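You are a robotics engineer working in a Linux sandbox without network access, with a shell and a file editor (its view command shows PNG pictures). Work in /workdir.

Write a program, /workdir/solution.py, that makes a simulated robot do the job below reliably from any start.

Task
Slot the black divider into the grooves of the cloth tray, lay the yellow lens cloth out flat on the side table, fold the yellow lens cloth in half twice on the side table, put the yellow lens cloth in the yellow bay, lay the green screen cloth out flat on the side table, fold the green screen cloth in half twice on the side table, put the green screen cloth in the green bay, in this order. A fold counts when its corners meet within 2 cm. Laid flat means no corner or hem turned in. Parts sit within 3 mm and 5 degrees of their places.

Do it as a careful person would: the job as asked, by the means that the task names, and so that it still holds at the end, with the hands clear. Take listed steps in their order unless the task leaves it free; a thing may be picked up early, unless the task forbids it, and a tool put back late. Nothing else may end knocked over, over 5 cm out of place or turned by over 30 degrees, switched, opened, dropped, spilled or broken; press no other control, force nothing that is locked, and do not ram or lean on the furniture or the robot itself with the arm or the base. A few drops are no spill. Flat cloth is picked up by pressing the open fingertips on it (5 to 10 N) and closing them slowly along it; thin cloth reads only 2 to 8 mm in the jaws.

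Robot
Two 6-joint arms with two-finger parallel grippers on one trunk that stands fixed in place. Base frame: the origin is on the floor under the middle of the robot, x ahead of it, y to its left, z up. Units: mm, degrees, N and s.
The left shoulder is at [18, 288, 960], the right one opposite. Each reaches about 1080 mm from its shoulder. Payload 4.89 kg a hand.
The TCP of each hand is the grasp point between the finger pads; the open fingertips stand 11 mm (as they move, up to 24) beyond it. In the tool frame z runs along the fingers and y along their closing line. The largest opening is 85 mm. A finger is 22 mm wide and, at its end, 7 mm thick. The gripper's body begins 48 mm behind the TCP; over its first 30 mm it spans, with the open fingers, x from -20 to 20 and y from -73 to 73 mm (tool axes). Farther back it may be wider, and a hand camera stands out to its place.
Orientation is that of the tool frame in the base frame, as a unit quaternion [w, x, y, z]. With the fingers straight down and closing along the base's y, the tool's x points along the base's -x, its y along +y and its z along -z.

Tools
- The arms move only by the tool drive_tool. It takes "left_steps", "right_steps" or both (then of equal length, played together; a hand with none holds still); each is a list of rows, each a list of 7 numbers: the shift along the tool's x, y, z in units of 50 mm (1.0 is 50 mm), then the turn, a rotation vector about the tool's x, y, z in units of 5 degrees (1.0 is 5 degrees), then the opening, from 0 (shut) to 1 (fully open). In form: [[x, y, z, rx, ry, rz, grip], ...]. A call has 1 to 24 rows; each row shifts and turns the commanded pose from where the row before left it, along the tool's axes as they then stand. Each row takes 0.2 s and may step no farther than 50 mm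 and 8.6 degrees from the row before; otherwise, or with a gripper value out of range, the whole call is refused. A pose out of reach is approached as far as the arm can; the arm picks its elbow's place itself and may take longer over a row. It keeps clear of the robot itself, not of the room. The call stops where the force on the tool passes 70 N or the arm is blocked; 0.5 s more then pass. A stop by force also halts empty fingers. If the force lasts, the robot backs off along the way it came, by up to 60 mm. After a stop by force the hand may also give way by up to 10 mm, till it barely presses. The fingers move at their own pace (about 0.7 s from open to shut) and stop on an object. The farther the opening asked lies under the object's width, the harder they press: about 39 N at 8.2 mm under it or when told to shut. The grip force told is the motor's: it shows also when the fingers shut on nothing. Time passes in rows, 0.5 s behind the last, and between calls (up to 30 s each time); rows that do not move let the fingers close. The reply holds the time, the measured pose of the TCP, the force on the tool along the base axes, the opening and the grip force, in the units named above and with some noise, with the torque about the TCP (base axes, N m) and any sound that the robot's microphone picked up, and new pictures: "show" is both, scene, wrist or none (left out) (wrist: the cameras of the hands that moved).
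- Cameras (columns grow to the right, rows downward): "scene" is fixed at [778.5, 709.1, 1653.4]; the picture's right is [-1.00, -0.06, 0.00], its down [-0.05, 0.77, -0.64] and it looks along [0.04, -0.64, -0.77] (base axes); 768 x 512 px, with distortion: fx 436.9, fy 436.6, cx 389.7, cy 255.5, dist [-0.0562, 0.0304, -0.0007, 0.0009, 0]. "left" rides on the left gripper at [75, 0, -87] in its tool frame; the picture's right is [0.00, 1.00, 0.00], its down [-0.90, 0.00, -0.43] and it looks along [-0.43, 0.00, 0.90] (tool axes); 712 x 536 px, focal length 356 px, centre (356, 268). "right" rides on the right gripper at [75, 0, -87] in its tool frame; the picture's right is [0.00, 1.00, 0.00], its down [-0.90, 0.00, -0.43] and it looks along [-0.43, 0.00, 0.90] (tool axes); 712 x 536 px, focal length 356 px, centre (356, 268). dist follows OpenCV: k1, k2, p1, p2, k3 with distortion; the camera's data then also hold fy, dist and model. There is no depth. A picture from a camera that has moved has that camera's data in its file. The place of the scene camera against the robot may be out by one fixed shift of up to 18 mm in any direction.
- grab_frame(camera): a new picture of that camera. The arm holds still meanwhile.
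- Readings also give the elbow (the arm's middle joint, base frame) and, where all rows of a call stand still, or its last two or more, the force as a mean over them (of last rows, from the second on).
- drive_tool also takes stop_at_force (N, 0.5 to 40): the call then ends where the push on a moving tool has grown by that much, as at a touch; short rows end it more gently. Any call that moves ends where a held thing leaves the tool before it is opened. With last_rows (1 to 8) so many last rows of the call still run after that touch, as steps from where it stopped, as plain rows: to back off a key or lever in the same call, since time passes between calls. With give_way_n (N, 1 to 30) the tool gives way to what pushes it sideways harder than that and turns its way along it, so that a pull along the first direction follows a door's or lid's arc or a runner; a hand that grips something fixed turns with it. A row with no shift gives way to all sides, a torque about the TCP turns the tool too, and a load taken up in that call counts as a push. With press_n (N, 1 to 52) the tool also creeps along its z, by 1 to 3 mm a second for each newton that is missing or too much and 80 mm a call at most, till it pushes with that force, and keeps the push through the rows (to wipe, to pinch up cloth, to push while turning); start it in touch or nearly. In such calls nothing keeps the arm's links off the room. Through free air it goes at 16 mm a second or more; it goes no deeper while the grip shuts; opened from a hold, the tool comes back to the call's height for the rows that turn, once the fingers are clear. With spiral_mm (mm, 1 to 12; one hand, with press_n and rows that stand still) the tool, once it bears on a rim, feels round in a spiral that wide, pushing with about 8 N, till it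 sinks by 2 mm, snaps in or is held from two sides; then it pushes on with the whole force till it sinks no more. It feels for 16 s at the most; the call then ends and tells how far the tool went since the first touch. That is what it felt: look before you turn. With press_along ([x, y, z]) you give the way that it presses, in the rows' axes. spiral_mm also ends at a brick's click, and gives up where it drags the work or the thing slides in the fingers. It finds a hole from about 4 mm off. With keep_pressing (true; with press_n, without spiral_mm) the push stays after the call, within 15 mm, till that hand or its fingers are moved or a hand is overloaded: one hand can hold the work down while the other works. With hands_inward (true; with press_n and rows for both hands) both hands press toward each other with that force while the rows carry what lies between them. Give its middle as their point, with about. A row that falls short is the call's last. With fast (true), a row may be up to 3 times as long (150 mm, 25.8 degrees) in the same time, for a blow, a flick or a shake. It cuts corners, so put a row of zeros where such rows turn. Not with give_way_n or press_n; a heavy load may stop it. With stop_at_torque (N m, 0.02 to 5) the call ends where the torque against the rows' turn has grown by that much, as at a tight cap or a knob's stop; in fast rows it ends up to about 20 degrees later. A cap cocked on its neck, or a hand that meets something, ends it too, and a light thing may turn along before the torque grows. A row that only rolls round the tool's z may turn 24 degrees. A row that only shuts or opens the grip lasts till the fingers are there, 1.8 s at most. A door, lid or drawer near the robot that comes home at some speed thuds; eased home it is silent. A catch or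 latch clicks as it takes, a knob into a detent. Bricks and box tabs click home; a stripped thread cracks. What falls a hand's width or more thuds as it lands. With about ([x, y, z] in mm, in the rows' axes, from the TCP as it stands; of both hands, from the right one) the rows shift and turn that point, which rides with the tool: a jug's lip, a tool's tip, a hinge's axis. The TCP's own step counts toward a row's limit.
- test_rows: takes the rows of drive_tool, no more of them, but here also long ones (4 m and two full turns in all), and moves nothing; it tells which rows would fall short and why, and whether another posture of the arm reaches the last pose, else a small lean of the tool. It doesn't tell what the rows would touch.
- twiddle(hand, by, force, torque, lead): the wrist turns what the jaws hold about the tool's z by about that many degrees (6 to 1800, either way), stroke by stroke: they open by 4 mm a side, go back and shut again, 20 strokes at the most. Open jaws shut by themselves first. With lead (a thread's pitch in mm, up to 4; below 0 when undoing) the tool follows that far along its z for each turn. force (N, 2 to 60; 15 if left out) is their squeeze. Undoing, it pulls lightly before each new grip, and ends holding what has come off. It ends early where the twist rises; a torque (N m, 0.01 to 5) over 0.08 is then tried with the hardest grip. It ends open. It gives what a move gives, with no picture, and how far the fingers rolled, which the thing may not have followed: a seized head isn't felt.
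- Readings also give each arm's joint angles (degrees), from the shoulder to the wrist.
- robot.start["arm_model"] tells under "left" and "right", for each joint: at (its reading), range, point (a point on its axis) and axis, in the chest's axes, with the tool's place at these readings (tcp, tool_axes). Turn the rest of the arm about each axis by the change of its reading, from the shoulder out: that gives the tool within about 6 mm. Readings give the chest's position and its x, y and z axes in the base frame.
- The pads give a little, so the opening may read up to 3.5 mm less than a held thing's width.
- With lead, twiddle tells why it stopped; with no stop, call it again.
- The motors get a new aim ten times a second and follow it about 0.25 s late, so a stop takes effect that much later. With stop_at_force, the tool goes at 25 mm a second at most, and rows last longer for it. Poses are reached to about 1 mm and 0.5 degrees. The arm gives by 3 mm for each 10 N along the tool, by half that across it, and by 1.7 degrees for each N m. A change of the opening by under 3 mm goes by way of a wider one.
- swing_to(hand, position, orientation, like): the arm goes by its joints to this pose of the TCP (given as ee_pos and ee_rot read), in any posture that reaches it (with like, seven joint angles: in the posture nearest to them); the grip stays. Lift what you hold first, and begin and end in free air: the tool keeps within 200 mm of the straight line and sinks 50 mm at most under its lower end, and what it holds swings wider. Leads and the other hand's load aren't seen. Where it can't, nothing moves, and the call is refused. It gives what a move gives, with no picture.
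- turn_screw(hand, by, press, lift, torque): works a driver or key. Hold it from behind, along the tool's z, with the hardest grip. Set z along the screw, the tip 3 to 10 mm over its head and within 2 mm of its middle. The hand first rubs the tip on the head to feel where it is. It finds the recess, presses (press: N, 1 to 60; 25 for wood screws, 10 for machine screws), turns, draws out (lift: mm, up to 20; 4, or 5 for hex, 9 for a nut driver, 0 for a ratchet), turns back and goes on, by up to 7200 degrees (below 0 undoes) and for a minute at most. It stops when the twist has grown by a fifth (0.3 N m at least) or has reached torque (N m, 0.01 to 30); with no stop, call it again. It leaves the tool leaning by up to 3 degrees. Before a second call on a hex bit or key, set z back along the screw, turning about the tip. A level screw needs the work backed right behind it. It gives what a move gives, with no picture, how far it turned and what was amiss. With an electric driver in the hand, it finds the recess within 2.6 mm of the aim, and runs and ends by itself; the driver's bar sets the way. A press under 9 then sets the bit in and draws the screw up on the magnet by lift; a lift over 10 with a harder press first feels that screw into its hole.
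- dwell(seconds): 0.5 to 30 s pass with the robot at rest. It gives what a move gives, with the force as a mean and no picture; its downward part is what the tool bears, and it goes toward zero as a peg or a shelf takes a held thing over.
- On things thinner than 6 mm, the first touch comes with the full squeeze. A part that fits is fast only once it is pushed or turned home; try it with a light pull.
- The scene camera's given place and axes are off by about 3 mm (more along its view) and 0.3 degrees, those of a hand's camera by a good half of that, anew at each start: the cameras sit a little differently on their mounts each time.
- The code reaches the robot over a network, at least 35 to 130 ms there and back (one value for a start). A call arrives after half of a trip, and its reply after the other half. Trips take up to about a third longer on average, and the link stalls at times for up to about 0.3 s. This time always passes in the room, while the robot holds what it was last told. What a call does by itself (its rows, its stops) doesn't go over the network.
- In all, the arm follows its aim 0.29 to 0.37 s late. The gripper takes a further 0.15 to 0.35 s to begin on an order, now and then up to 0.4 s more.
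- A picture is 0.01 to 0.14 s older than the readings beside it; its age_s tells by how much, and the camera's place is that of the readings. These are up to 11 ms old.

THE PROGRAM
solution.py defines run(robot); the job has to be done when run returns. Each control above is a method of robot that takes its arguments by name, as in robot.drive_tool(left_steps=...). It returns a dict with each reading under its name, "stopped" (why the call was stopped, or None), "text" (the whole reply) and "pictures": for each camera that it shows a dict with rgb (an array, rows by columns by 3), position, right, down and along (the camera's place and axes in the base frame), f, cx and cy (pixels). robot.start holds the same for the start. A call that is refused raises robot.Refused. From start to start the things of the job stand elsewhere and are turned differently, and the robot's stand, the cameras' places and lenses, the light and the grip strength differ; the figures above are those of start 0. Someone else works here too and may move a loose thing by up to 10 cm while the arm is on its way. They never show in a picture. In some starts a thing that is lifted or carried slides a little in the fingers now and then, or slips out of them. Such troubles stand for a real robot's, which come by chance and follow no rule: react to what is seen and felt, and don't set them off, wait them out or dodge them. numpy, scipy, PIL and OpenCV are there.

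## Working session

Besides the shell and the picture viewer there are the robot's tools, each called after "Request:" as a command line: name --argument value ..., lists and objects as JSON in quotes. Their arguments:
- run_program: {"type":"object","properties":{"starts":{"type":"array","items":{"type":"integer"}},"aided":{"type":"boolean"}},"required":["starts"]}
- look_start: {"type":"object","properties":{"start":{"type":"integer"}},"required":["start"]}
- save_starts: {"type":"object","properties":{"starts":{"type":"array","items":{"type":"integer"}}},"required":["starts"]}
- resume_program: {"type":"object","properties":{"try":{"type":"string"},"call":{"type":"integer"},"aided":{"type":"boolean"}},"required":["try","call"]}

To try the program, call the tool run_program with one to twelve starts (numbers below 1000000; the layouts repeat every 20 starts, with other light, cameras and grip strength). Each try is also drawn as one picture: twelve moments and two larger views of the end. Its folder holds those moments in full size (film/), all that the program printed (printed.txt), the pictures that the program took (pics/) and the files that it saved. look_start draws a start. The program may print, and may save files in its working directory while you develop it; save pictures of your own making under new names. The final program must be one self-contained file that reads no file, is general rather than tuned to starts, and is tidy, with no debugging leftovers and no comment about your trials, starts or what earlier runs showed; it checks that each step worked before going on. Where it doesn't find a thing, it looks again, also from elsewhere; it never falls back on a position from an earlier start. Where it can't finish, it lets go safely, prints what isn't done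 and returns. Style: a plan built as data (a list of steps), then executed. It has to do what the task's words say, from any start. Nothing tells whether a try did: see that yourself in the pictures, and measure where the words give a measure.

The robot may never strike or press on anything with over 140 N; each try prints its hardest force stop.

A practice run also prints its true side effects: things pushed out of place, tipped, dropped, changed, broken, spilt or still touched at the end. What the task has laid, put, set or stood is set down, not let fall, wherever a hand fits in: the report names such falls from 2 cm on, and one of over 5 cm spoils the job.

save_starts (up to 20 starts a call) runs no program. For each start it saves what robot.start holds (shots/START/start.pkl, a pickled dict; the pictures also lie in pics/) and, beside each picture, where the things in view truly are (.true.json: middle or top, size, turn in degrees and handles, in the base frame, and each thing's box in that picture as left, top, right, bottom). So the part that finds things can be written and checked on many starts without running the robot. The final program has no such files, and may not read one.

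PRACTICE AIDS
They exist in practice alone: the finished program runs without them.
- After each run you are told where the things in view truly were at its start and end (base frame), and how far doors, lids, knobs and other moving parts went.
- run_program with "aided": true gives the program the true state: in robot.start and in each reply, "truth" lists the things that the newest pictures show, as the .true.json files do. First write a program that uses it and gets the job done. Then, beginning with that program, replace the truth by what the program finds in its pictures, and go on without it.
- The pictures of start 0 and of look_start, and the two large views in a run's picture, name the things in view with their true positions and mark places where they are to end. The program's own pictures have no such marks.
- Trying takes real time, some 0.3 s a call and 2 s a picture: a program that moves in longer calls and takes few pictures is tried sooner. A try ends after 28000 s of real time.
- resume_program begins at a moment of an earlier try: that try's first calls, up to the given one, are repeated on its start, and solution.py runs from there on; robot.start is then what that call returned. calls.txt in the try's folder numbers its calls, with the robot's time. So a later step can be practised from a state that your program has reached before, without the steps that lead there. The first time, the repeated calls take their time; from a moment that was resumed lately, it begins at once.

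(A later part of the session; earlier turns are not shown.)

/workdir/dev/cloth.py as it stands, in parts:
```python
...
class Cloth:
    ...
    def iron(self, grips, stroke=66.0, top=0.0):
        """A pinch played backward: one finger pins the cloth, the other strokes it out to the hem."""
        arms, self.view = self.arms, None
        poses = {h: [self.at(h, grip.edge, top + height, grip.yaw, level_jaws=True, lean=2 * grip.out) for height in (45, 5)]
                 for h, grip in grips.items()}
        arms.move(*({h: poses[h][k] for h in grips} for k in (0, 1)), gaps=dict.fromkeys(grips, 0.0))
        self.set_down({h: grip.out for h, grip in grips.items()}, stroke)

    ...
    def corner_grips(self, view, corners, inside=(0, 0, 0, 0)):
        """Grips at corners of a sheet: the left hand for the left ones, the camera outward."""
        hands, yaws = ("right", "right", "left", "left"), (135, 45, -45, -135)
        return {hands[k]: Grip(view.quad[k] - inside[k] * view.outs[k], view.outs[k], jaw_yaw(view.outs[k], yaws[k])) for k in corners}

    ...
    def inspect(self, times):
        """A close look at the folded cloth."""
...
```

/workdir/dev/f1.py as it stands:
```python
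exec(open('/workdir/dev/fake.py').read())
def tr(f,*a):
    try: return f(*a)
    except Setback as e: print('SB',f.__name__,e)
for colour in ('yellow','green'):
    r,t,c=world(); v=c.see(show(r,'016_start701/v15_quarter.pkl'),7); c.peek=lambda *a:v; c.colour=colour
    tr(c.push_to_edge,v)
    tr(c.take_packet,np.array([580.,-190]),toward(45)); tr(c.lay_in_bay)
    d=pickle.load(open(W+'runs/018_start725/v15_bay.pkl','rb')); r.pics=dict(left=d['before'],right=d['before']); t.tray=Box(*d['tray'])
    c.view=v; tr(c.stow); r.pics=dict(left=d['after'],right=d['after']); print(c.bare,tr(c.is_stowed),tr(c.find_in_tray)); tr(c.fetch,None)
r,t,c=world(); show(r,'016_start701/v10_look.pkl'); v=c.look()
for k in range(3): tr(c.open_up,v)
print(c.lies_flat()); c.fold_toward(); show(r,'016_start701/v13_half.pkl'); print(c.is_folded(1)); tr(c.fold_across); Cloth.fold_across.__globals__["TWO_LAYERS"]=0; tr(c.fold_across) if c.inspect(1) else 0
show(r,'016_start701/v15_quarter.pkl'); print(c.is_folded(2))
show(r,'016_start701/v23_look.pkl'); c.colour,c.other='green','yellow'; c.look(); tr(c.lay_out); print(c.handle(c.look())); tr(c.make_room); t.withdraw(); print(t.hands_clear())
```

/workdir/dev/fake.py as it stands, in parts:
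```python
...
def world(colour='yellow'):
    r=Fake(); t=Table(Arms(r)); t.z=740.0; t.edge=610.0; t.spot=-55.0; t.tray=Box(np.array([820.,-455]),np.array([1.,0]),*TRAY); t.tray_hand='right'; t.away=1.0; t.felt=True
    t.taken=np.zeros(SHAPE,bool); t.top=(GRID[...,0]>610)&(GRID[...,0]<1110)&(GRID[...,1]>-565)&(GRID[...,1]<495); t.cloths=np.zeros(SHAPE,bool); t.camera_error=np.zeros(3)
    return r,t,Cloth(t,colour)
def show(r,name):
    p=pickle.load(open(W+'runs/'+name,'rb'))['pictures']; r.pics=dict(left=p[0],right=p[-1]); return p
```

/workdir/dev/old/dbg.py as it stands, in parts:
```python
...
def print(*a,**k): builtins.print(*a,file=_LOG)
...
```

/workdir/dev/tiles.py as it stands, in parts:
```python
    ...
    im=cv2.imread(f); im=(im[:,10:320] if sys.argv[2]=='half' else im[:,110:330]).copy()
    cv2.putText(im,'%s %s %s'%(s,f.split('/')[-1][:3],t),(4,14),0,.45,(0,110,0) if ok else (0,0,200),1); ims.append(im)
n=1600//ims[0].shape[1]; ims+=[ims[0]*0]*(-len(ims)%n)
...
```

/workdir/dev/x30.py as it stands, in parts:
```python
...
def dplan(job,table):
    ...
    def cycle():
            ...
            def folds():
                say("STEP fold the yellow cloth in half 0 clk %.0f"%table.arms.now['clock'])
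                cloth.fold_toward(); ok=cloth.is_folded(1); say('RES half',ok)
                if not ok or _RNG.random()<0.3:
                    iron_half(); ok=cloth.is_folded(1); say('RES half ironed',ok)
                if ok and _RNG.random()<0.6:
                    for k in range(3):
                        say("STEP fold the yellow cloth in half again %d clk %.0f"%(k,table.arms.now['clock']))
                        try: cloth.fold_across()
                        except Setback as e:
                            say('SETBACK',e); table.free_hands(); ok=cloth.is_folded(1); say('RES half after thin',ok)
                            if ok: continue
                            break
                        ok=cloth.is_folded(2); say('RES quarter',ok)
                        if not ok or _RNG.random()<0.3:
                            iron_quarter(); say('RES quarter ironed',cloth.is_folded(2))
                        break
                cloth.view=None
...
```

```bash
cd /workdir; sed -i 's/for k in range(3): tr(c.open_up,v)/for k in range(3): tr(c.open_up,v,k)/' dev/f1.py; cat >> dev/f1.py <<'E'
r,t,c=world(); show(r,'016_start701/v13_half.pkl'); c.folds=1; c.view=c.inspect(1); v=c.view; tr(c.lay_out)
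c.iron(c.corner_grips(v,(0,3),[52]*4),64.0,3); print('END OK')
E
timeout 550 python dev/f1.py 2>&1 | grep -v "^#" | tail -32 | cut -c1-200
```

```text
PINCH open_up [('r', 5.0, 5.0)]
  taut at 328
  view d18 look side 240 sides [232, 245, 243, 241] miss [5.2, 4.4, 2.8, 3.3] stray 5.8 crease 0.9 1.7 mid [773.0, -62.0] flaws [0.0, np.float64(0.2), np.float64(0.5), np.float64(1.2)]
True
VARY F0
PINCH fold_toward [('l', 5.0, 5.0), ('r', 5.0, 5.0)]
  slid [-0.8  2.6]
  slid [-0.7 -0.6]
  view d21 half side 154 sides [122, 219, 130, 173] miss [4.8, 2.3, 0.2, 1.4] stray 2.7 crease 1.3 15.7 mid [718.0, -91.0] flaws [0.0, np.float64(2.2), np.float64(2.4), np.float64(16.6)]
False
VARY G2
VARY S0
PINCH fold_across [('r', 5.0, 5.0)]
SB fold_across the pinch caught only one layer
  view d23 half side 154 sides [122, 219, 130, 173] miss [4.8, 2.3, 0.2, 1.4] stray 2.7 crease 1.3 15.7 mid [718.0, -91.0] flaws [0.0, np.float64(2.2), np.float64(2.4), np.float64(16.6)]
VARY G0
VARY S1
PINCH fold_across [('r', 5.0, 5.0)]
  view d25 quarter side 76 sides [167, 70, 105, 51] miss [26.9, 1.3, 3.8, 0.9] stray 7.7 crease 1.0 1.5 mid [723.0, -93.0] flaws [np.float64(0.8), np.float64(2.2), np.float64(5.1), np.float64(15.7)]
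False
  view d26 look side 235 sides [224, 240, 234, 240] miss [3.2, 2.5, 1.2, 2.6] stray 9.0 crease 0.8 1.1 mid [775.0, -74.0] flaws [0.0, 0.0, np.float64(0.1), np.float64(1.9)]
NOTE relay
PINCH lay_out [('l', 5.0, 5.0), ('r', 5.0, 5.0)]
  view d27 look side 235 sides [224, 240, 234, 240] miss [3.2, 2.5, 1.2, 2.6] stray 9.0 crease 0.8 1.1 mid [775.0, -74.0] flaws [0.0, 0.0, np.float64(0.1), np.float64(1.9)]
[774. -75.]
True
  view d28 half side 154 sides [122, 219, 130, 173] miss [4.8, 2.3, 0.2, 1.4] stray 2.7 crease 1.3 15.7 mid [718.0, -91.0] flaws [0.0, np.float64(2.2), np.float64(2.4), np.float64(16.6)]
NOTE undo
VARY U2
PINCH lay_out [('r', 5.0, 5.0), ('l', 5.0, 5.0)]
  taut at 328
END OK
```

Request:
run_program --starts '[856,857,858,859,860,861,862,863,864,865,866,867]'

```text
start 856: the program ran to its end; ended at 1189 s after 491 calls; force stops 0; side effects: none; picture: runs/030_start856/film.png
truly, at the start (base frame, mm): black divider middle [733.0, -211.0, 767.0], turned -91.0 degrees; yellow lens cloth middle [875.0, 17.0, 759.0]; side table top [860.0, -35.0, 740.0], turned 0.0 degrees; yellow bay top [734.0, -455.0, 744.0], turned -90.0 degrees; green screen cloth middle [828.0, -299.0, 757.0]; green bay top [905.0, -455.0, 744.0], turned -90.0 degrees; divider stand middle [733.0, -210.0, 747.0], turned -91.0 degrees; microfibre cloth middle [861.0, 271.0, 743.0]; cloth tray middle [820.0, -455.0, 760.0], turned -90.0 degrees
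truly, at the end (base frame, mm): black divider middle [821.0, -459.0, 767.0], turned -90.0 degrees; yellow lens cloth middle [805.0, -203.0, 752.0]; side table top [860.0, -35.0, 740.0], turned 0.0 degrees; yellow bay top [735.0, -458.0, 744.0], turned -90.0 degrees; green screen cloth middle [852.0, -305.0, 756.0]; green bay top [906.0, -458.0, 744.0], turned -90.0 degrees; cloth tray middle [821.0, -458.0, 760.0], turned -90.0 degrees; divider stand middle [736.0, -207.0, 747.0], turned -91.0 degrees; microfibre cloth middle [861.0, 271.0, 743.0]
All steps are done and checked.

start 857: the program ran to its end; ended at 1166 s after 465 calls; force stops 0; side effects: none; picture: runs/030_start857/film.png
truly, at the start (base frame, mm): black divider middle [648.0, -209.0, 767.0], turned -90.0 degrees; yellow lens cloth middle [875.0, 17.0, 759.0]; side table top [860.0, -35.0, 740.0], turned 0.0 degrees; yellow bay top [734.0, -455.0, 744.0], turned -90.0 degrees; green screen cloth middle [827.0, -300.0, 757.0]; green bay top [905.0, -455.0, 744.0], turned -90.0 degrees; divider stand middle [647.0, -208.0, 747.0], turned -90.0 degrees; cloth tray middle [820.0, -455.0, 760.0], turned -90.0 degrees
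truly, at the end (base frame, mm): black divider middle [820.0, -463.0, 767.0], turned -90.0 degrees; yellow lens cloth middle [728.0, -257.0, 746.0]; side table top [860.0, -35.0, 740.0], turned 0.0 degrees; yellow bay top [735.0, -462.0, 744.0], turned -90.0 degrees; green screen cloth middle [834.0, -303.0, 756.0]; green bay top [906.0, -462.0, 744.0], turned -90.0 degrees; divider stand middle [647.0, -209.0, 747.0], turned -90.0 degrees; cloth tray middle [820.0, -462.0, 760.0], turned -90.0 degrees; microfibre cloth middle [861.0, 271.0, 743.0]
All steps are done and checked.

start 858: the program ran to its end; ended at 1255 s after 504 calls; force stops 0; side effects: none; picture: runs/030_start858/film.png
truly, at the start (base frame, mm): black divider middle [698.0, -186.0, 767.0], turned -77.0 degrees; yellow lens cloth middle [875.0, 17.0, 759.0]; side table top [860.0, -35.0, 740.0], turned 0.0 degrees; yellow bay top [734.0, -455.0, 744.0], turned -90.0 degrees; green screen cloth middle [827.0, -300.0, 757.0]; green bay top [905.0, -455.0, 744.0], turned -90.0 degrees; cloth tray middle [820.0, -455.0, 760.0], turned -90.0 degrees; divider stand middle [698.0, -184.0, 747.0], turned -77.0 degrees; microfibre cloth middle [861.0, 271.0, 743.0]
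truly, at the end (base frame, mm): 
All steps are done and checked.

start 859: the program ran to its end; ended at 1187 s after 487 calls; force stops 0; side effects: none; picture: runs/030_start859/film.png
truly, at the start (base frame, mm): black divider middle [662.0, -204.0, 767.0], turned -100.0 degrees; yellow lens cloth middle [875.0, 17.0, 759.0]; side table top [860.0, -35.0, 740.0], turned 0.0 degrees; yellow bay top [734.0, -455.0, 744.0], turned -90.0 degrees; green screen cloth middle [827.0, -300.0, 757.0]; green bay top [905.0, -455.0, 744.0], turned -90.0 degrees; divider stand middle [663.0, -203.0, 747.0], turned -100.0 degrees; cloth tray middle [820.0, -455.0, 760.0], turned -90.0 degrees
truly, at the end (base frame, mm): black divider middle [820.0, -458.0, 767.0], turned -90.0 degrees; yellow lens cloth middle [793.0, -60.0, 746.0]; side table top [860.0, -35.0, 740.0], turned 0.0 degrees; yellow bay top [735.0, -458.0, 744.0], turned -90.0 degrees; green screen cloth middle [837.0, -300.0, 756.0]; green bay top [906.0, -457.0, 744.0], turned -90.0 degrees; divider stand middle [664.0, -208.0, 747.0], turned -99.0 degrees; cloth tray middle [820.0, -457.0, 760.0], turned -90.0 degrees; microfibre cloth middle [861.0, 271.0, 743.0]
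All steps are done and checked.

start 860: the program ran to its end; ended at 1167 s after 465 calls; force stops 0; side effects: none; picture: runs/030_start860/film.png
truly, at the start (base frame, mm): black divider middle [698.0, -177.0, 767.0], turned -90.0 degrees; yellow lens cloth middle [875.0, 17.0, 759.0]; side table top [860.0, -35.0, 740.0], turned 0.0 degrees; yellow bay top [734.0, -455.0, 744.0], turned -90.0 degrees; green screen cloth middle [827.0, -300.0, 757.0]; green bay top [905.0, -455.0, 744.0], turned -90.0 degrees; divider stand middle [698.0, -176.0, 747.0], turned -90.0 degrees; cloth tray middle [820.0, -455.0, 760.0], turned -90.0 degrees
truly, at the end (base frame, mm): black divider middle [821.0, -459.0, 767.0], turned -90.0 degrees; yellow lens cloth middle [781.0, -114.0, 747.0]; side table top [860.0, -35.0, 740.0], turned 0.0 degrees; yellow bay top [735.0, -459.0, 744.0], turned -90.0 degrees; green screen cloth middle [842.0, -294.0, 756.0]; green bay top [906.0, -458.0, 744.0], turned -90.0 degrees; cloth tray middle [820.0, -458.0, 760.0], turned -90.0 degrees; divider stand middle [696.0, -177.0, 747.0], turned -89.0 degrees; microfibre cloth middle [861.0, 271.0, 743.0]
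All steps are done and checked.

start 861: the program ran to its end; ended at 1163 s after 443 calls; force stops 0; side effects: none; picture: runs/030_start861/film.png
truly, at the start (base frame, mm): black divider middle [661.0, -270.0, 767.0], turned -90.0 degrees; yellow lens cloth middle [875.0, 17.0, 759.0]; side table top [860.0, -35.0, 740.0], turned 0.0 degrees; yellow bay top [734.0, -455.0, 744.0], turned -90.0 degrees; green screen cloth middle [827.0, -300.0, 757.0]; green bay top [905.0, -455.0, 744.0], turned -90.0 degrees; cloth tray middle [820.0, -455.0, 760.0], turned -90.0 degrees; divider stand middle [661.0, -269.0, 747.0], turned -90.0 degrees; microfibre cloth middle [861.0, 271.0, 743.0]
truly, at the end (base frame, mm): black divider middle [819.0, -456.0, 767.0], turned -90.0 degrees; yellow lens cloth middle [786.0, -90.0, 744.0]; side table top [860.0, -35.0, 740.0], turned 0.0 degrees; yellow bay top [733.0, -456.0, 744.0], turned -90.0 degrees; green screen cloth middle [844.0, -297.0, 754.0]; green bay top [904.0, -456.0, 744.0], turned -90.0 degrees; divider stand middle [654.0, -268.0, 747.0], turned -90.0 degrees; cloth tray middle [819.0, -456.0, 760.0], turned -90.0 degrees; microfibre cloth middle [861.0, 271.0, 743.0]
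All steps are done and checked.

start 862: the program ran to its end; ended at 1196 s after 495 calls; force stops 0; side effects: none; picture: runs/030_start862/film.png
truly, at the start (base frame, mm): black divider middle [659.0, -268.0, 767.0], turned -87.0 degrees; yellow lens cloth middle [875.0, 17.0, 759.0]; side table top [860.0, -35.0, 740.0], turned 0.0 degrees; yellow bay top [734.0, -455.0, 744.0], turned -90.0 degrees; green screen cloth middle [827.0, -300.0, 757.0]; green bay top [905.0, -455.0, 744.0], turned -90.0 degrees; divider stand middle [659.0, -267.0, 747.0], turned -87.0 degrees; cloth tray middle [820.0, -455.0, 760.0], turned -90.0 degrees; microfibre cloth middle [861.0, 271.0, 743.0]
truly, at the end (base frame, mm): black divider middle [820.0, -457.0, 767.0], turned -90.0 degrees; yellow lens cloth middle [823.0, -99.0, 748.0]; side table top [860.0, -35.0, 740.0], turned 0.0 degrees; yellow bay top [735.0, -457.0, 744.0], turned -90.0 degrees; green screen cloth middle [848.0, -302.0, 755.0]; green bay top [906.0, -457.0, 744.0], turned -90.0 degrees; divider stand middle [662.0, -266.0, 747.0], turned -87.0 degrees; cloth tray middle [820.0, -457.0, 760.0], turned -90.0 degrees; microfibre cloth middle [861.0, 271.0, 743.0]
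All steps are done and checked.

start 863: the program ran to its end; ended at 1210 s after 478 calls; force stops 0; side effects: none; picture: runs/030_start863/film.png
truly, at the start (base frame, mm): black divider middle [667.0, -257.0, 767.0], turned -94.0 degrees; yellow lens cloth middle [875.0, 17.0, 759.0]; side table top [860.0, -35.0, 740.0], turned 0.0 degrees; yellow bay top [734.0, -455.0, 744.0], turned -90.0 degrees; green screen cloth middle [827.0, -300.0, 757.0]; green bay top [905.0, -455.0, 744.0], turned -90.0 degrees; divider stand middle [667.0, -256.0, 747.0], turned -94.0 degrees
truly, at the end (base frame, mm): black divider middle [820.0, -458.0, 767.0], turned -90.0 degrees; yellow lens cloth middle [842.0, -89.0, 746.0]; side table top [860.0, -35.0, 740.0], turned 0.0 degrees; yellow bay top [735.0, -457.0, 744.0], turned -90.0 degrees; green screen cloth middle [836.0, -301.0, 756.0]; green bay top [906.0, -457.0, 744.0], turned -90.0 degrees; divider stand middle [666.0, -258.0, 747.0], turned -94.0 degrees; cloth tray middle [820.0, -457.0, 760.0], turned -90.0 degrees; microfibre cloth middle [861.0, 271.0, 743.0]
All steps are done and checked.

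start 864: the program ran to its end; ended at 1134 s after 446 calls; force stops 0; side effects: none; picture: runs/030_start864/film.png
truly, at the start (base frame, mm): black divider middle [689.0, -163.0, 767.0], turned -108.0 degrees; yellow lens cloth middle [875.0, 17.0, 759.0]; side table top [860.0, -35.0, 740.0], turned 0.0 degrees; yellow bay top [734.0, -455.0, 744.0], turned -90.0 degrees; green screen cloth middle [827.0, -300.0, 757.0]; green bay top [905.0, -455.0, 744.0], turned -90.0 degrees; divider stand middle [689.0, -161.0, 747.0], turned -108.0 degrees; cloth tray middle [820.0, -455.0, 760.0], turned -90.0 degrees
truly, at the end (base frame, mm): black divider middle [820.0, -457.0, 767.0], turned -90.0 degrees; yellow lens cloth middle [761.0, -186.0, 748.0]; side table top [860.0, -35.0, 740.0], turned 0.0 degrees; yellow bay top [734.0, -456.0, 744.0], turned -90.0 degrees; green screen cloth middle [847.0, -307.0, 756.0]; green bay top [905.0, -456.0, 744.0], turned -90.0 degrees; cloth tray middle [820.0, -456.0, 760.0], turned -90.0 degrees; microfibre cloth middle [861.0, 271.0, 743.0]; divider stand middle [693.0, -164.0, 747.0], turned -108.0 degrees
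All steps are done and checked.

start 865: the program ran to its end; ended at 1102 s after 440 calls; force stops 0; side effects: none; picture: runs/030_start865/film.png
truly, at the start (base frame, mm): black divider middle [731.0, -179.0, 767.0], turned -122.0 degrees; yellow lens cloth middle [875.0, 17.0, 759.0]; side table top [860.0, -35.0, 740.0], turned 0.0 degrees; yellow bay top [734.0, -455.0, 744.0], turned -90.0 degrees; green screen cloth middle [827.0, -300.0, 757.0]; green bay top [905.0, -455.0, 744.0], turned -90.0 degrees; cloth tray middle [820.0, -455.0, 760.0], turned -90.0 degrees
truly, at the end (base frame, mm): black divider middle [820.0, -458.0, 767.0], turned -90.0 degrees; yellow lens cloth middle [797.0, -158.0, 750.0]; side table top [860.0, -35.0, 740.0], turned 0.0 degrees; yellow bay top [735.0, -457.0, 744.0], turned -90.0 degrees; green screen cloth middle [829.0, -299.0, 756.0]; green bay top [906.0, -457.0, 744.0], turned -90.0 degrees; cloth tray middle [820.0, -457.0, 760.0], turned -90.0 degrees; microfibre cloth middle [861.0, 271.0, 743.0]; divider stand middle [735.0, -181.0, 747.0], turned -121.0 degrees
All steps are done and checked.

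start 866: the program ran to its end; ended at 1202 s after 485 calls; force stops 0; side effects: none; picture: runs/030_start866/film.png
truly, at the start (base frame, mm): black divider middle [679.0, -207.0, 767.0], turned -89.0 degrees; yellow lens cloth middle [875.0, 17.0, 759.0]; side table top [860.0, -35.0, 740.0], turned 0.0 degrees; yellow bay top [734.0, -455.0, 744.0], turned -90.0 degrees; green screen cloth middle [827.0, -300.0, 757.0]; green bay top [905.0, -455.0, 744.0], turned -90.0 degrees; divider stand middle [679.0, -205.0, 747.0], turned -89.0 degrees; microfibre cloth middle [861.0, 271.0, 743.0]; cloth tray middle [820.0, -455.0, 760.0], turned -90.0 degrees
truly, at the end (base frame, mm): black divider middle [821.0, -460.0, 767.0], turned -90.0 degrees; yellow lens cloth middle [733.0, -300.0, 748.0]; side table top [860.0, -35.0, 740.0], turned 0.0 degrees; yellow bay top [735.0, -459.0, 744.0], turned -90.0 degrees; green screen cloth middle [844.0, -308.0, 758.0]; green bay top [906.0, -459.0, 744.0], turned -90.0 degrees; cloth tray middle [821.0, -459.0, 760.0], turned -90.0 degrees; divider stand middle [679.0, -208.0, 747.0], turned -89.0 degrees; microfibre cloth middle [862.0, 271.0, 743.0]
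All steps are done and checked.

start 867: the program ran to its end; ended at 1163 s after 478 calls; force stops 0; side effects: none; picture: runs/030_start867/film.png
truly, at the start (base frame, mm): black divider middle [673.0, -267.0, 767.0], turned -85.0 degrees; yellow lens cloth middle [875.0, 17.0, 759.0]; side table top [860.0, -35.0, 740.0], turned 0.0 degrees; yellow bay top [734.0, -455.0, 744.0], turned -90.0 degrees; green screen cloth middle [827.0, -300.0, 757.0]; green bay top [905.0, -455.0, 744.0], turned -90.0 degrees; divider stand middle [673.0, -266.0, 747.0], turned -85.0 degrees; cloth tray middle [820.0, -455.0, 760.0], turned -90.0 degrees
truly, at the end (base frame, mm): black divider middle [820.0, -458.0, 767.0], turned -90.0 degrees; yellow lens cloth middle [821.0, -13.0, 746.0]; side table top [860.0, -35.0, 740.0], turned 0.0 degrees; yellow bay top [735.0, -457.0, 744.0], turned -90.0 degrees; green screen cloth middle [855.0, -297.0, 754.0]; green bay top [906.0, -457.0, 744.0], turned -90.0 degrees; divider stand middle [672.0, -270.0, 747.0], turned -85.0 degrees; cloth tray middle [820.0, -457.0, 760.0], turned -90.0 degrees; microfibre cloth middle [861.0, 271.0, 743.0]
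All steps are done and checked.
```

```bash
cd /workdir; cat > dev/seq2.py <<'E'
import glob,re,sys
for d in sorted(glob.glob('/workdir/runs/%s_*'%sys.argv[1])):
    out=[]
    for l in open(d+'/log.txt'):
        p=l.split()
        if not p: continue
        if p[0]=='VARY': out.append(p[1])
        elif p[0]=='PINCH': out.append('('+','.join(re.findall(r', ([\d.]+)\)',l))+')')
        elif p[0]=='RES': out.append('<%s%s %s>'%(p[1][0].upper(),'i' if 'ironed' in l else 't' if 'thin' in l else '','ok' if 'True' in l else 'BAD'))
        elif p[0]=='view' and p[2]=='look': out.append(p[4])
        elif p[0]=='NOTE' and p[1] in('iron','relay','undo') and len(p)>1 and 'half' not in l and 'quarter' not in l: out.append(p[1][0])
        elif p[0]=='SETBACK': out.append('!'+' '.join(p[2:4]))
        elif p[0]=='STEP' and 'in half 0' in l: out.append('\n    @'+p[-1])
    print(d[-3:],' '.join(out))
E
python dev/seq2.py 030
```

```text
856 125 (2.0) (2.2) 242 i 242 i 241 r (2.1,2.7) 244 r (2.0,3.2) 242 i 242 i 243 r (2.1,1.3) !grip was 185 P1 (2.8) (2.8) (1.9) 199 P1 (2.0) (2.6) (2.7) 174 P0 (3.0) (1.9) (1.8) 240 
    @508 F2 (1.4,1.6) <H BAD> <Hi BAD> 172 u U1 (1.9,2.1) 242 
    @580 F2 (1.6,1.5) <H BAD> <Hi ok> G2 S0 (3.7) !pinch caught <Ht ok> G0 S1 (4.6) !pinch caught <Ht BAD> 169 u U1 (1.9,2.3) 243 
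    @693 F0 (2.0,2.1) <H BAD> <Hi BAD> 172 H0 (1.9) (1.9) (1.6) 240 i 241 
    @833 F3 (2.8,1.7) <H ok> 172 u U1 (2.5,2.3) 184 (2.4) (2.9) (1.7) 224 r (3.0,2.0) 227 P0 (2.5) (1.8) (1.9) 240 i 241 
    @1082 F0 (2.2,2.5) <H BAD> <Hi ok> G2 S1 (2.0) !pinch caught <Ht ok> G0 S0 (3.3) !pinch caught <Ht BAD>
857 126 (2.2) (2.0) (2.2) 240 i 240 
    @268 F2 (1.5,1.5) <H ok> G0 S1 (3.6) !pinch caught <Ht ok> G2 S0 (4.4) !pinch caught <Ht BAD> 167 u U1 (1.6,2.0) 240 i 241 
    @380 F1 (2.2,2.3) <H BAD> <Hi ok> 172 u U1 (1.9,1.9) 216 r (2.4,3.4) 243 i 237 
    @496 F3 (1.4,2.0) <H BAD> <Hi BAD> 162 H0 (2.2) (2.6) (2.4) (2.1) (2.3) (1.8) 186 P1 (2.4) (1.9) (1.9) (1.6) 199 P1 (2.1) (1.7) !grip was 226 r (1.8,1.5) 242 i 241 
    @906 F1 (2.2,2.0) <H BAD> <Hi BAD> 171 H1 (2.0) (2.1) (2.3) (2.0) 242 i 242 
    @1076 F1 (2.1,2.0) <H BAD> <Hi ok> G2 S1 (6.3) <Q ok>
858 !grip was !divider could !divider could !grip was !divider could !divider could 126 (1.9) (1.9) 236 i 236 i 236 r (3.3,2.4) 241 
    @435 F0 (2.9,2.3) <H BAD> <Hi BAD> 174 H1 (2.4) (4.6) (2.0) 190 P0 (2.0) (2.6) (1.7) 196 P1 (1.9) (0.0) (8.0) 241 i 242 
    @711 F0 (1.6,1.6) <H BAD> <Hi BAD> 163 u U2 (3.3,3.1) 152 (2.6) (3.4) (2.4) 148 P0 (2.6) (2.7) (2.9) (2.5) 154 P0 (2.0) (2.3) (2.8) 172 P1 (2.2) (1.9) (2.0) 228 r (1.5,2.8) 227 P0 (1.8) (2.9) (2.2) 162
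859 124 (1.9) (1.6) 241 
    @207 F3 (2.1,2.2) <H ok> G0 S0 (2.6) !pinch caught <Ht ok> G2 S0 (2.7) !pinch caught <Ht BAD> 167 u U0 (1.6,1.8) 175 (2.5) (2.0) (1.9) (2.3) 236 i 233 r (2.0,2.3) 242 i 242 
    @463 F2 (2.0,1.8) <H BAD> <Hi BAD> 171 H1 (1.5) (1.7) (1.2) !grip was 139 P0 (4.3) (1.6) (2.2) 241 i 241 
    @687 F0 (2.0,1.9) <H ok> G2 S1 (1.7) !pinch caught <Ht ok> G2 S1 (2.0) !pinch caught <Ht ok> G1 S0 (1.9) !pinch caught <Ht BAD> 168 u U2 (2.4,2.5) 165 (3.0) (2.3) (1.2) 182 P0 (2.1) (2.1) 237 i 239 
    @967 F3 (2.7,1.6) !grip was 161 u U0 (1.9,3.2) 226 r (1.9,2.7) 242 i 243 i 242 
    @1087 F3 (1.8,1.7) <H BAD> <Hi BAD> 153 u U1 (1.6,2.4) 214
860 124 (2.3) (4.1) (2.6) 234 i 230 r (2.1,2.8) 239 i 240 
    @234 F2 (2.1,2.0) <H BAD> <Hi ok> G1 S1 (4.0) !pinch caught <Ht BAD> 167 u U0 (3.3,3.3) 172 (2.7) (2.9) (2.3) 183 P0 (2.0) (2.7) (2.1) 238 i 240 
    @496 F2 (1.5,1.9) <H ok> <Hi ok> G0 S1 (4.2) !pinch caught <Ht ok> G0 S1 (4.3) !pinch caught <Ht BAD> 167 u U0 (3.2,2.2) 175 (2.6) (1.9) (2.4) 240 i 241 
    @704 F1 (2.1,1.8) <H BAD> <Hi ok> 171 H0 (2.5) (2.6) (2.7) 224 r (3.7,4.1) 228 P1 (2.1) (2.4) (2.3) 231 i 231 i 231 r (3.3,2.0) 228 P1 (2.4) (1.8) (2.6) 238 i 237 r (2.2,3.3) 227 r (2.5,2.8) 239 i 239
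861 124 (2.0) (1.5) (1.9) 228 r (1.9,2.8) 241 
    @221 F1 (2.0,2.1) <H BAD> <Hi ok> G1 S0 (2.4) !pinch caught <Ht ok> G2 S0 (2.5) !pinch caught <Ht BAD> 171 H1 (3.3) (1.9) (2.5) (1.8) 139 P0 (2.3) (2.9) (2.8) 168 P1 (8.6) (1.9) 230 P0 (1.9) (2.7) (2.4) 240 i 240 
    @650 F1 (2.8,2.1) <H BAD> <Hi BAD> 170 H0 (2.3) (2.8) (2.7) (1.4) !grip was 241 i 243 i 243 P1 (0.2) !pinch missed 240 i 240 i 241 P0 (2.0) (2.2) 241 i 240 i 240 r (3.0,2.6) 242 i 241 
    @1007 F2 (2.4,1.8) <H BAD> <Hi BAD> 175 H1 (1.6) (2.3) (2.7) 175
862 127 (0.0) !pinch missed 126 P1 (1.9) (1.7) (1.9) 243 i 243 
    @210 F2 (1.6,0.0) !pinch missed 243 i 244 
    @240 F0 (2.3,1.6) <H BAD> <Hi BAD> 159 H1 (1.8) (1.7) (2.0) 242 
    @363 F3 (1.5,1.6) <H BAD> <Hi BAD> 174 u U0 (2.5,2.2) 177 (2.4) (1.9) (2.4) 242 
    @512 F0 (1.9,2.1) <H ok> 173 u U0 (1.9,2.6) 173 (2.4) (1.4) (2.5) 242 i 242 i 242 
    @676 F1 (1.8,2.1) <H BAD> <Hi BAD> 168 H0 (2.2) (2.1) (1.8) 241 i 241 i 242 r (1.6,2.2) 246 i 246 
    @865 F1 (1.6,2.3) <H ok> <Hi ok> G2 S0 (1.9) !pinch caught <Ht ok> G1 S0 (2.5) !pinch caught <Ht BAD> 164 u U1 (2.1,2.4) 179 (1.6) (3.0) (1.3) 244 
    @1057 F0 (2.3,2.0) <H ok> <Hi ok> G1 S1 (1.6) !pinch caught <Ht ok> G0 S0 (2.3) !pinch caught <Ht BAD> 170 u U2 (2.8,2.0) 172
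863 125 (0.1) !pinch missed 126 P1 (1.9) (2.1) (2.4) 238 i 240 
    @254 F0 (1.7,2.2) <H BAD> <Hi BAD> 172 H0 (2.2) (3.9) (1.8) 180 P0 (2.4) (2.3) (1.8) 232 i 233 i 233 r (3.2,2.7) 240 i 241 
    @530 F0 (2.6,1.9) <H ok> <Hi ok> G1 S1 (10.8) <Q BAD> <Qi BAD> 127 Q0 (2.1) (2.5) (2.0) 238 i 240 
    @703 F2 (1.8,1.9) <H ok> G1 S0 (1.9) !pinch caught <Ht ok> G2 S0 (2.0) !pinch caught <Ht BAD> 170 u U2 (3.2,2.8) 171 (3.4) (3.0) (2.1) 150 P0 (2.8) (1.4) (2.3) (2.0) 238 i 240 
    @1014 F0 (2.1,2.1) <H ok> <Hi ok> G0 S1 (3.8) !pinch caught <Ht ok> G1 S1 (9.5) <Q ok> 122 Q0 (2.7) (2.6) (2.6) 162
864 123 (1.8) (2.9) (2.6) 187 P0 (1.9) (2.1) (2.6) 241 
    @271 F0 (2.8,2.4) <H BAD> <Hi BAD> 166 H0 (2.8) (2.1) (2.9) (2.2) 241 i 241 
    @436 F3 (2.0,2.3) <H ok> 170 H0 (2.5) (2.6) (2.8) (2.0) 239 i 241 i 241 r (2.2,1.5) 240 
    @631 F0 (2.5,2.3) <H BAD> <Hi BAD> 158 u U0 (3.5,2.8) 162 (2.3) (3.1) (5.0) (2.8) 163 P1 (2.6) (7.0) (2.8) 162 P0 (0.1) !pinch missed 163 P1 (2.6) (2.8) (2.2) 228 r (2.9,3.1) 241 i 239 
    @1026 F0 (1.8,3.0) <H BAD> <Hi ok> G0 S0 (3.7) !pinch caught <Ht ok> G2 S1 (4.8) !pinch caught <Ht BAD>
865 124 (1.9) (3.3) (2.2) 236 i 241 r (2.0,2.2) 240 
    @219 F3 (1.9,2.0) <H BAD> <Hi ok> G2 S1 (2.8) !pinch caught <Ht BAD> 165 H1 (2.2) (3.4) (1.9) 141 P1 (2.5) (2.7) (2.5) 134 P0 (3.4) (2.5) (2.0) 239 i 240 
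    @525 F3 (1.4,0.0) !pinch missed 240 i 240 
    @556 F0 (2.8,1.9) <H BAD> <Hi ok> 170 H1 (1.9) (2.0) (1.9) 239 
    @676 F3 (2.4,2.8) <H ok> <Hi ok> 170 H0 (2.3) (1.8) (2.7) 202 P1 (1.9) (3.6) (2.3) 144 P0 (1.6) (3.3) (1.5) 211 P1 (1.8) (2.5) (2.4) 233 i 235 i 236 r (1.8,1.9) 238
866 124 (0.0) !pinch missed 124 P0 (2.7) !cloth hangs 137 P1 (2.3) (2.2) 240 i 240 
    @210 F3 (2.1,2.5) <H ok> 172 u U0 (2.8,2.1) 178 (2.1) (2.7) (1.4) 238 i 234 i 231 P0 (2.3) !cloth hangs 178 P1 (2.5) (2.4) (1.7) 238 i 239 r (2.7,2.6) 240 i 240 i 241 r (2.8,2.6) 241 
    @578 F1 (2.1,3.0) <H ok> <Hi ok> G0 S1 (3.8) !pinch caught <Ht ok> G0 S1 (2.7) !pinch caught <Ht ok> G0 S1 (3.0) !pinch caught <Ht BAD> 164 H1 (2.0) (2.8) (2.5) 177 P0 (2.4) (2.8) (1.4) 238 i 239 i 239 r (2.7,2.7) 241 i 240 
    @916 F3 (1.7,1.6) <H ok> 171 u U0 (2.5,3.3) 153 (7.3) (7.0) (2.1) 220 r (3.0,2.5) 241 i 242 
    @1097 F2 (2.7,2.0) <H ok> G0 S1 (3.8) !pinch caught <Ht ok> G1 S0 (10.8) <Q BAD> <Qi ok>
867 125 (0.0) !pinch missed 124 P1 (2.7) !cloth hangs 128 P1 (2.0) (2.3) (1.7) 224 P1 (1.9) (2.7) (2.1) 239 i 239 
    @328 F1 (2.1,1.8) <H ok> <Hi ok> G0 S0 (3.2) !pinch caught <Ht ok> G2 S1 (4.2) !pinch caught <Ht ok> G2 S1 (4.6) !pinch caught <Ht BAD> 166 u U1 (3.0,2.4) 192 r (2.7,1.9) 238 i 239 i 239 
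    @522 F2 (1.8,1.8) <H ok> G1 S1 (5.8) <Q ok> <Qi ok> 123 Q0 (1.9) (2.8) (1.9) 203 r (2.6,2.8) 242 i 240 
    @699 F3 (2.0,2.5) <H BAD> <Hi BAD> 170 H0 (2.1) (1.9) (2.2) 241 i 241 
    @844 F1 (2.0,2.0) <H ok> G1 S1 (2.9) !pinch caught <Ht ok> G0 S0 (3.7) !pinch caught <Ht ok> G2 S1 (3.3) !pinch caught <Ht ok> 169 u U2 (1.9,2.9) 164 (2.4) (3.0) (1.9) 241 i 240 
    @1063 F0 (2.6,2.6) <H BAD> <Hi BAD> 167 u U0 (1.9,2.9) 189
```

```bash
cd /workdir; cat > dev/t30.py <<'E'
import sys,glob,re,cv2,numpy as np
# t30.py batch variants out
items=[]
for d in sorted(glob.glob('runs/%s_*'%sys.argv[1])):
    L=open(d+'/log.txt').read().split('\n'); cur=None; last=None
    for l in L:
        p=l.split()
        if l.startswith('VARY F'): cur=[p[1],d[-3:],[]]; items.append(cur)
        if p[:1]==['view'] and p[2]=='half': last=glob.glob(d+'/%s_half*'%p[1])[0]
        if l.startswith('RES half') and 'thin' not in l: cur[2].append((last,'True' in l))
ims=[]
for v,s,fs in sorted(items):
    if v not in sys.argv[2].split(',') or not fs: continue
    row=[]
    for f,ok in fs:
        im=cv2.imread(f)[20:,10:320].copy(); cv2.putText(im,'%s %s %s'%(v,s,f.split('/')[-1][:3]),(4,14),0,.45,(0,110,0) if ok else (0,0,200),1); row.append(im)
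    if len(row)<2: row.append(row[0]*0+90)
    ims.append(np.hstack(row))
n=3; ims+=[ims[0]*0]*(-len(ims)%n)
cv2.imwrite(sys.argv[3],np.vstack([np.hstack(ims[i:i+n]) for i in range(0,len(ims),n)]))
E
python dev/t30.py 030 F0,F1 /tmp/a.png; python dev/t30.py 030 F2,F3 /tmp/b.png
```

```text
(no output)
```

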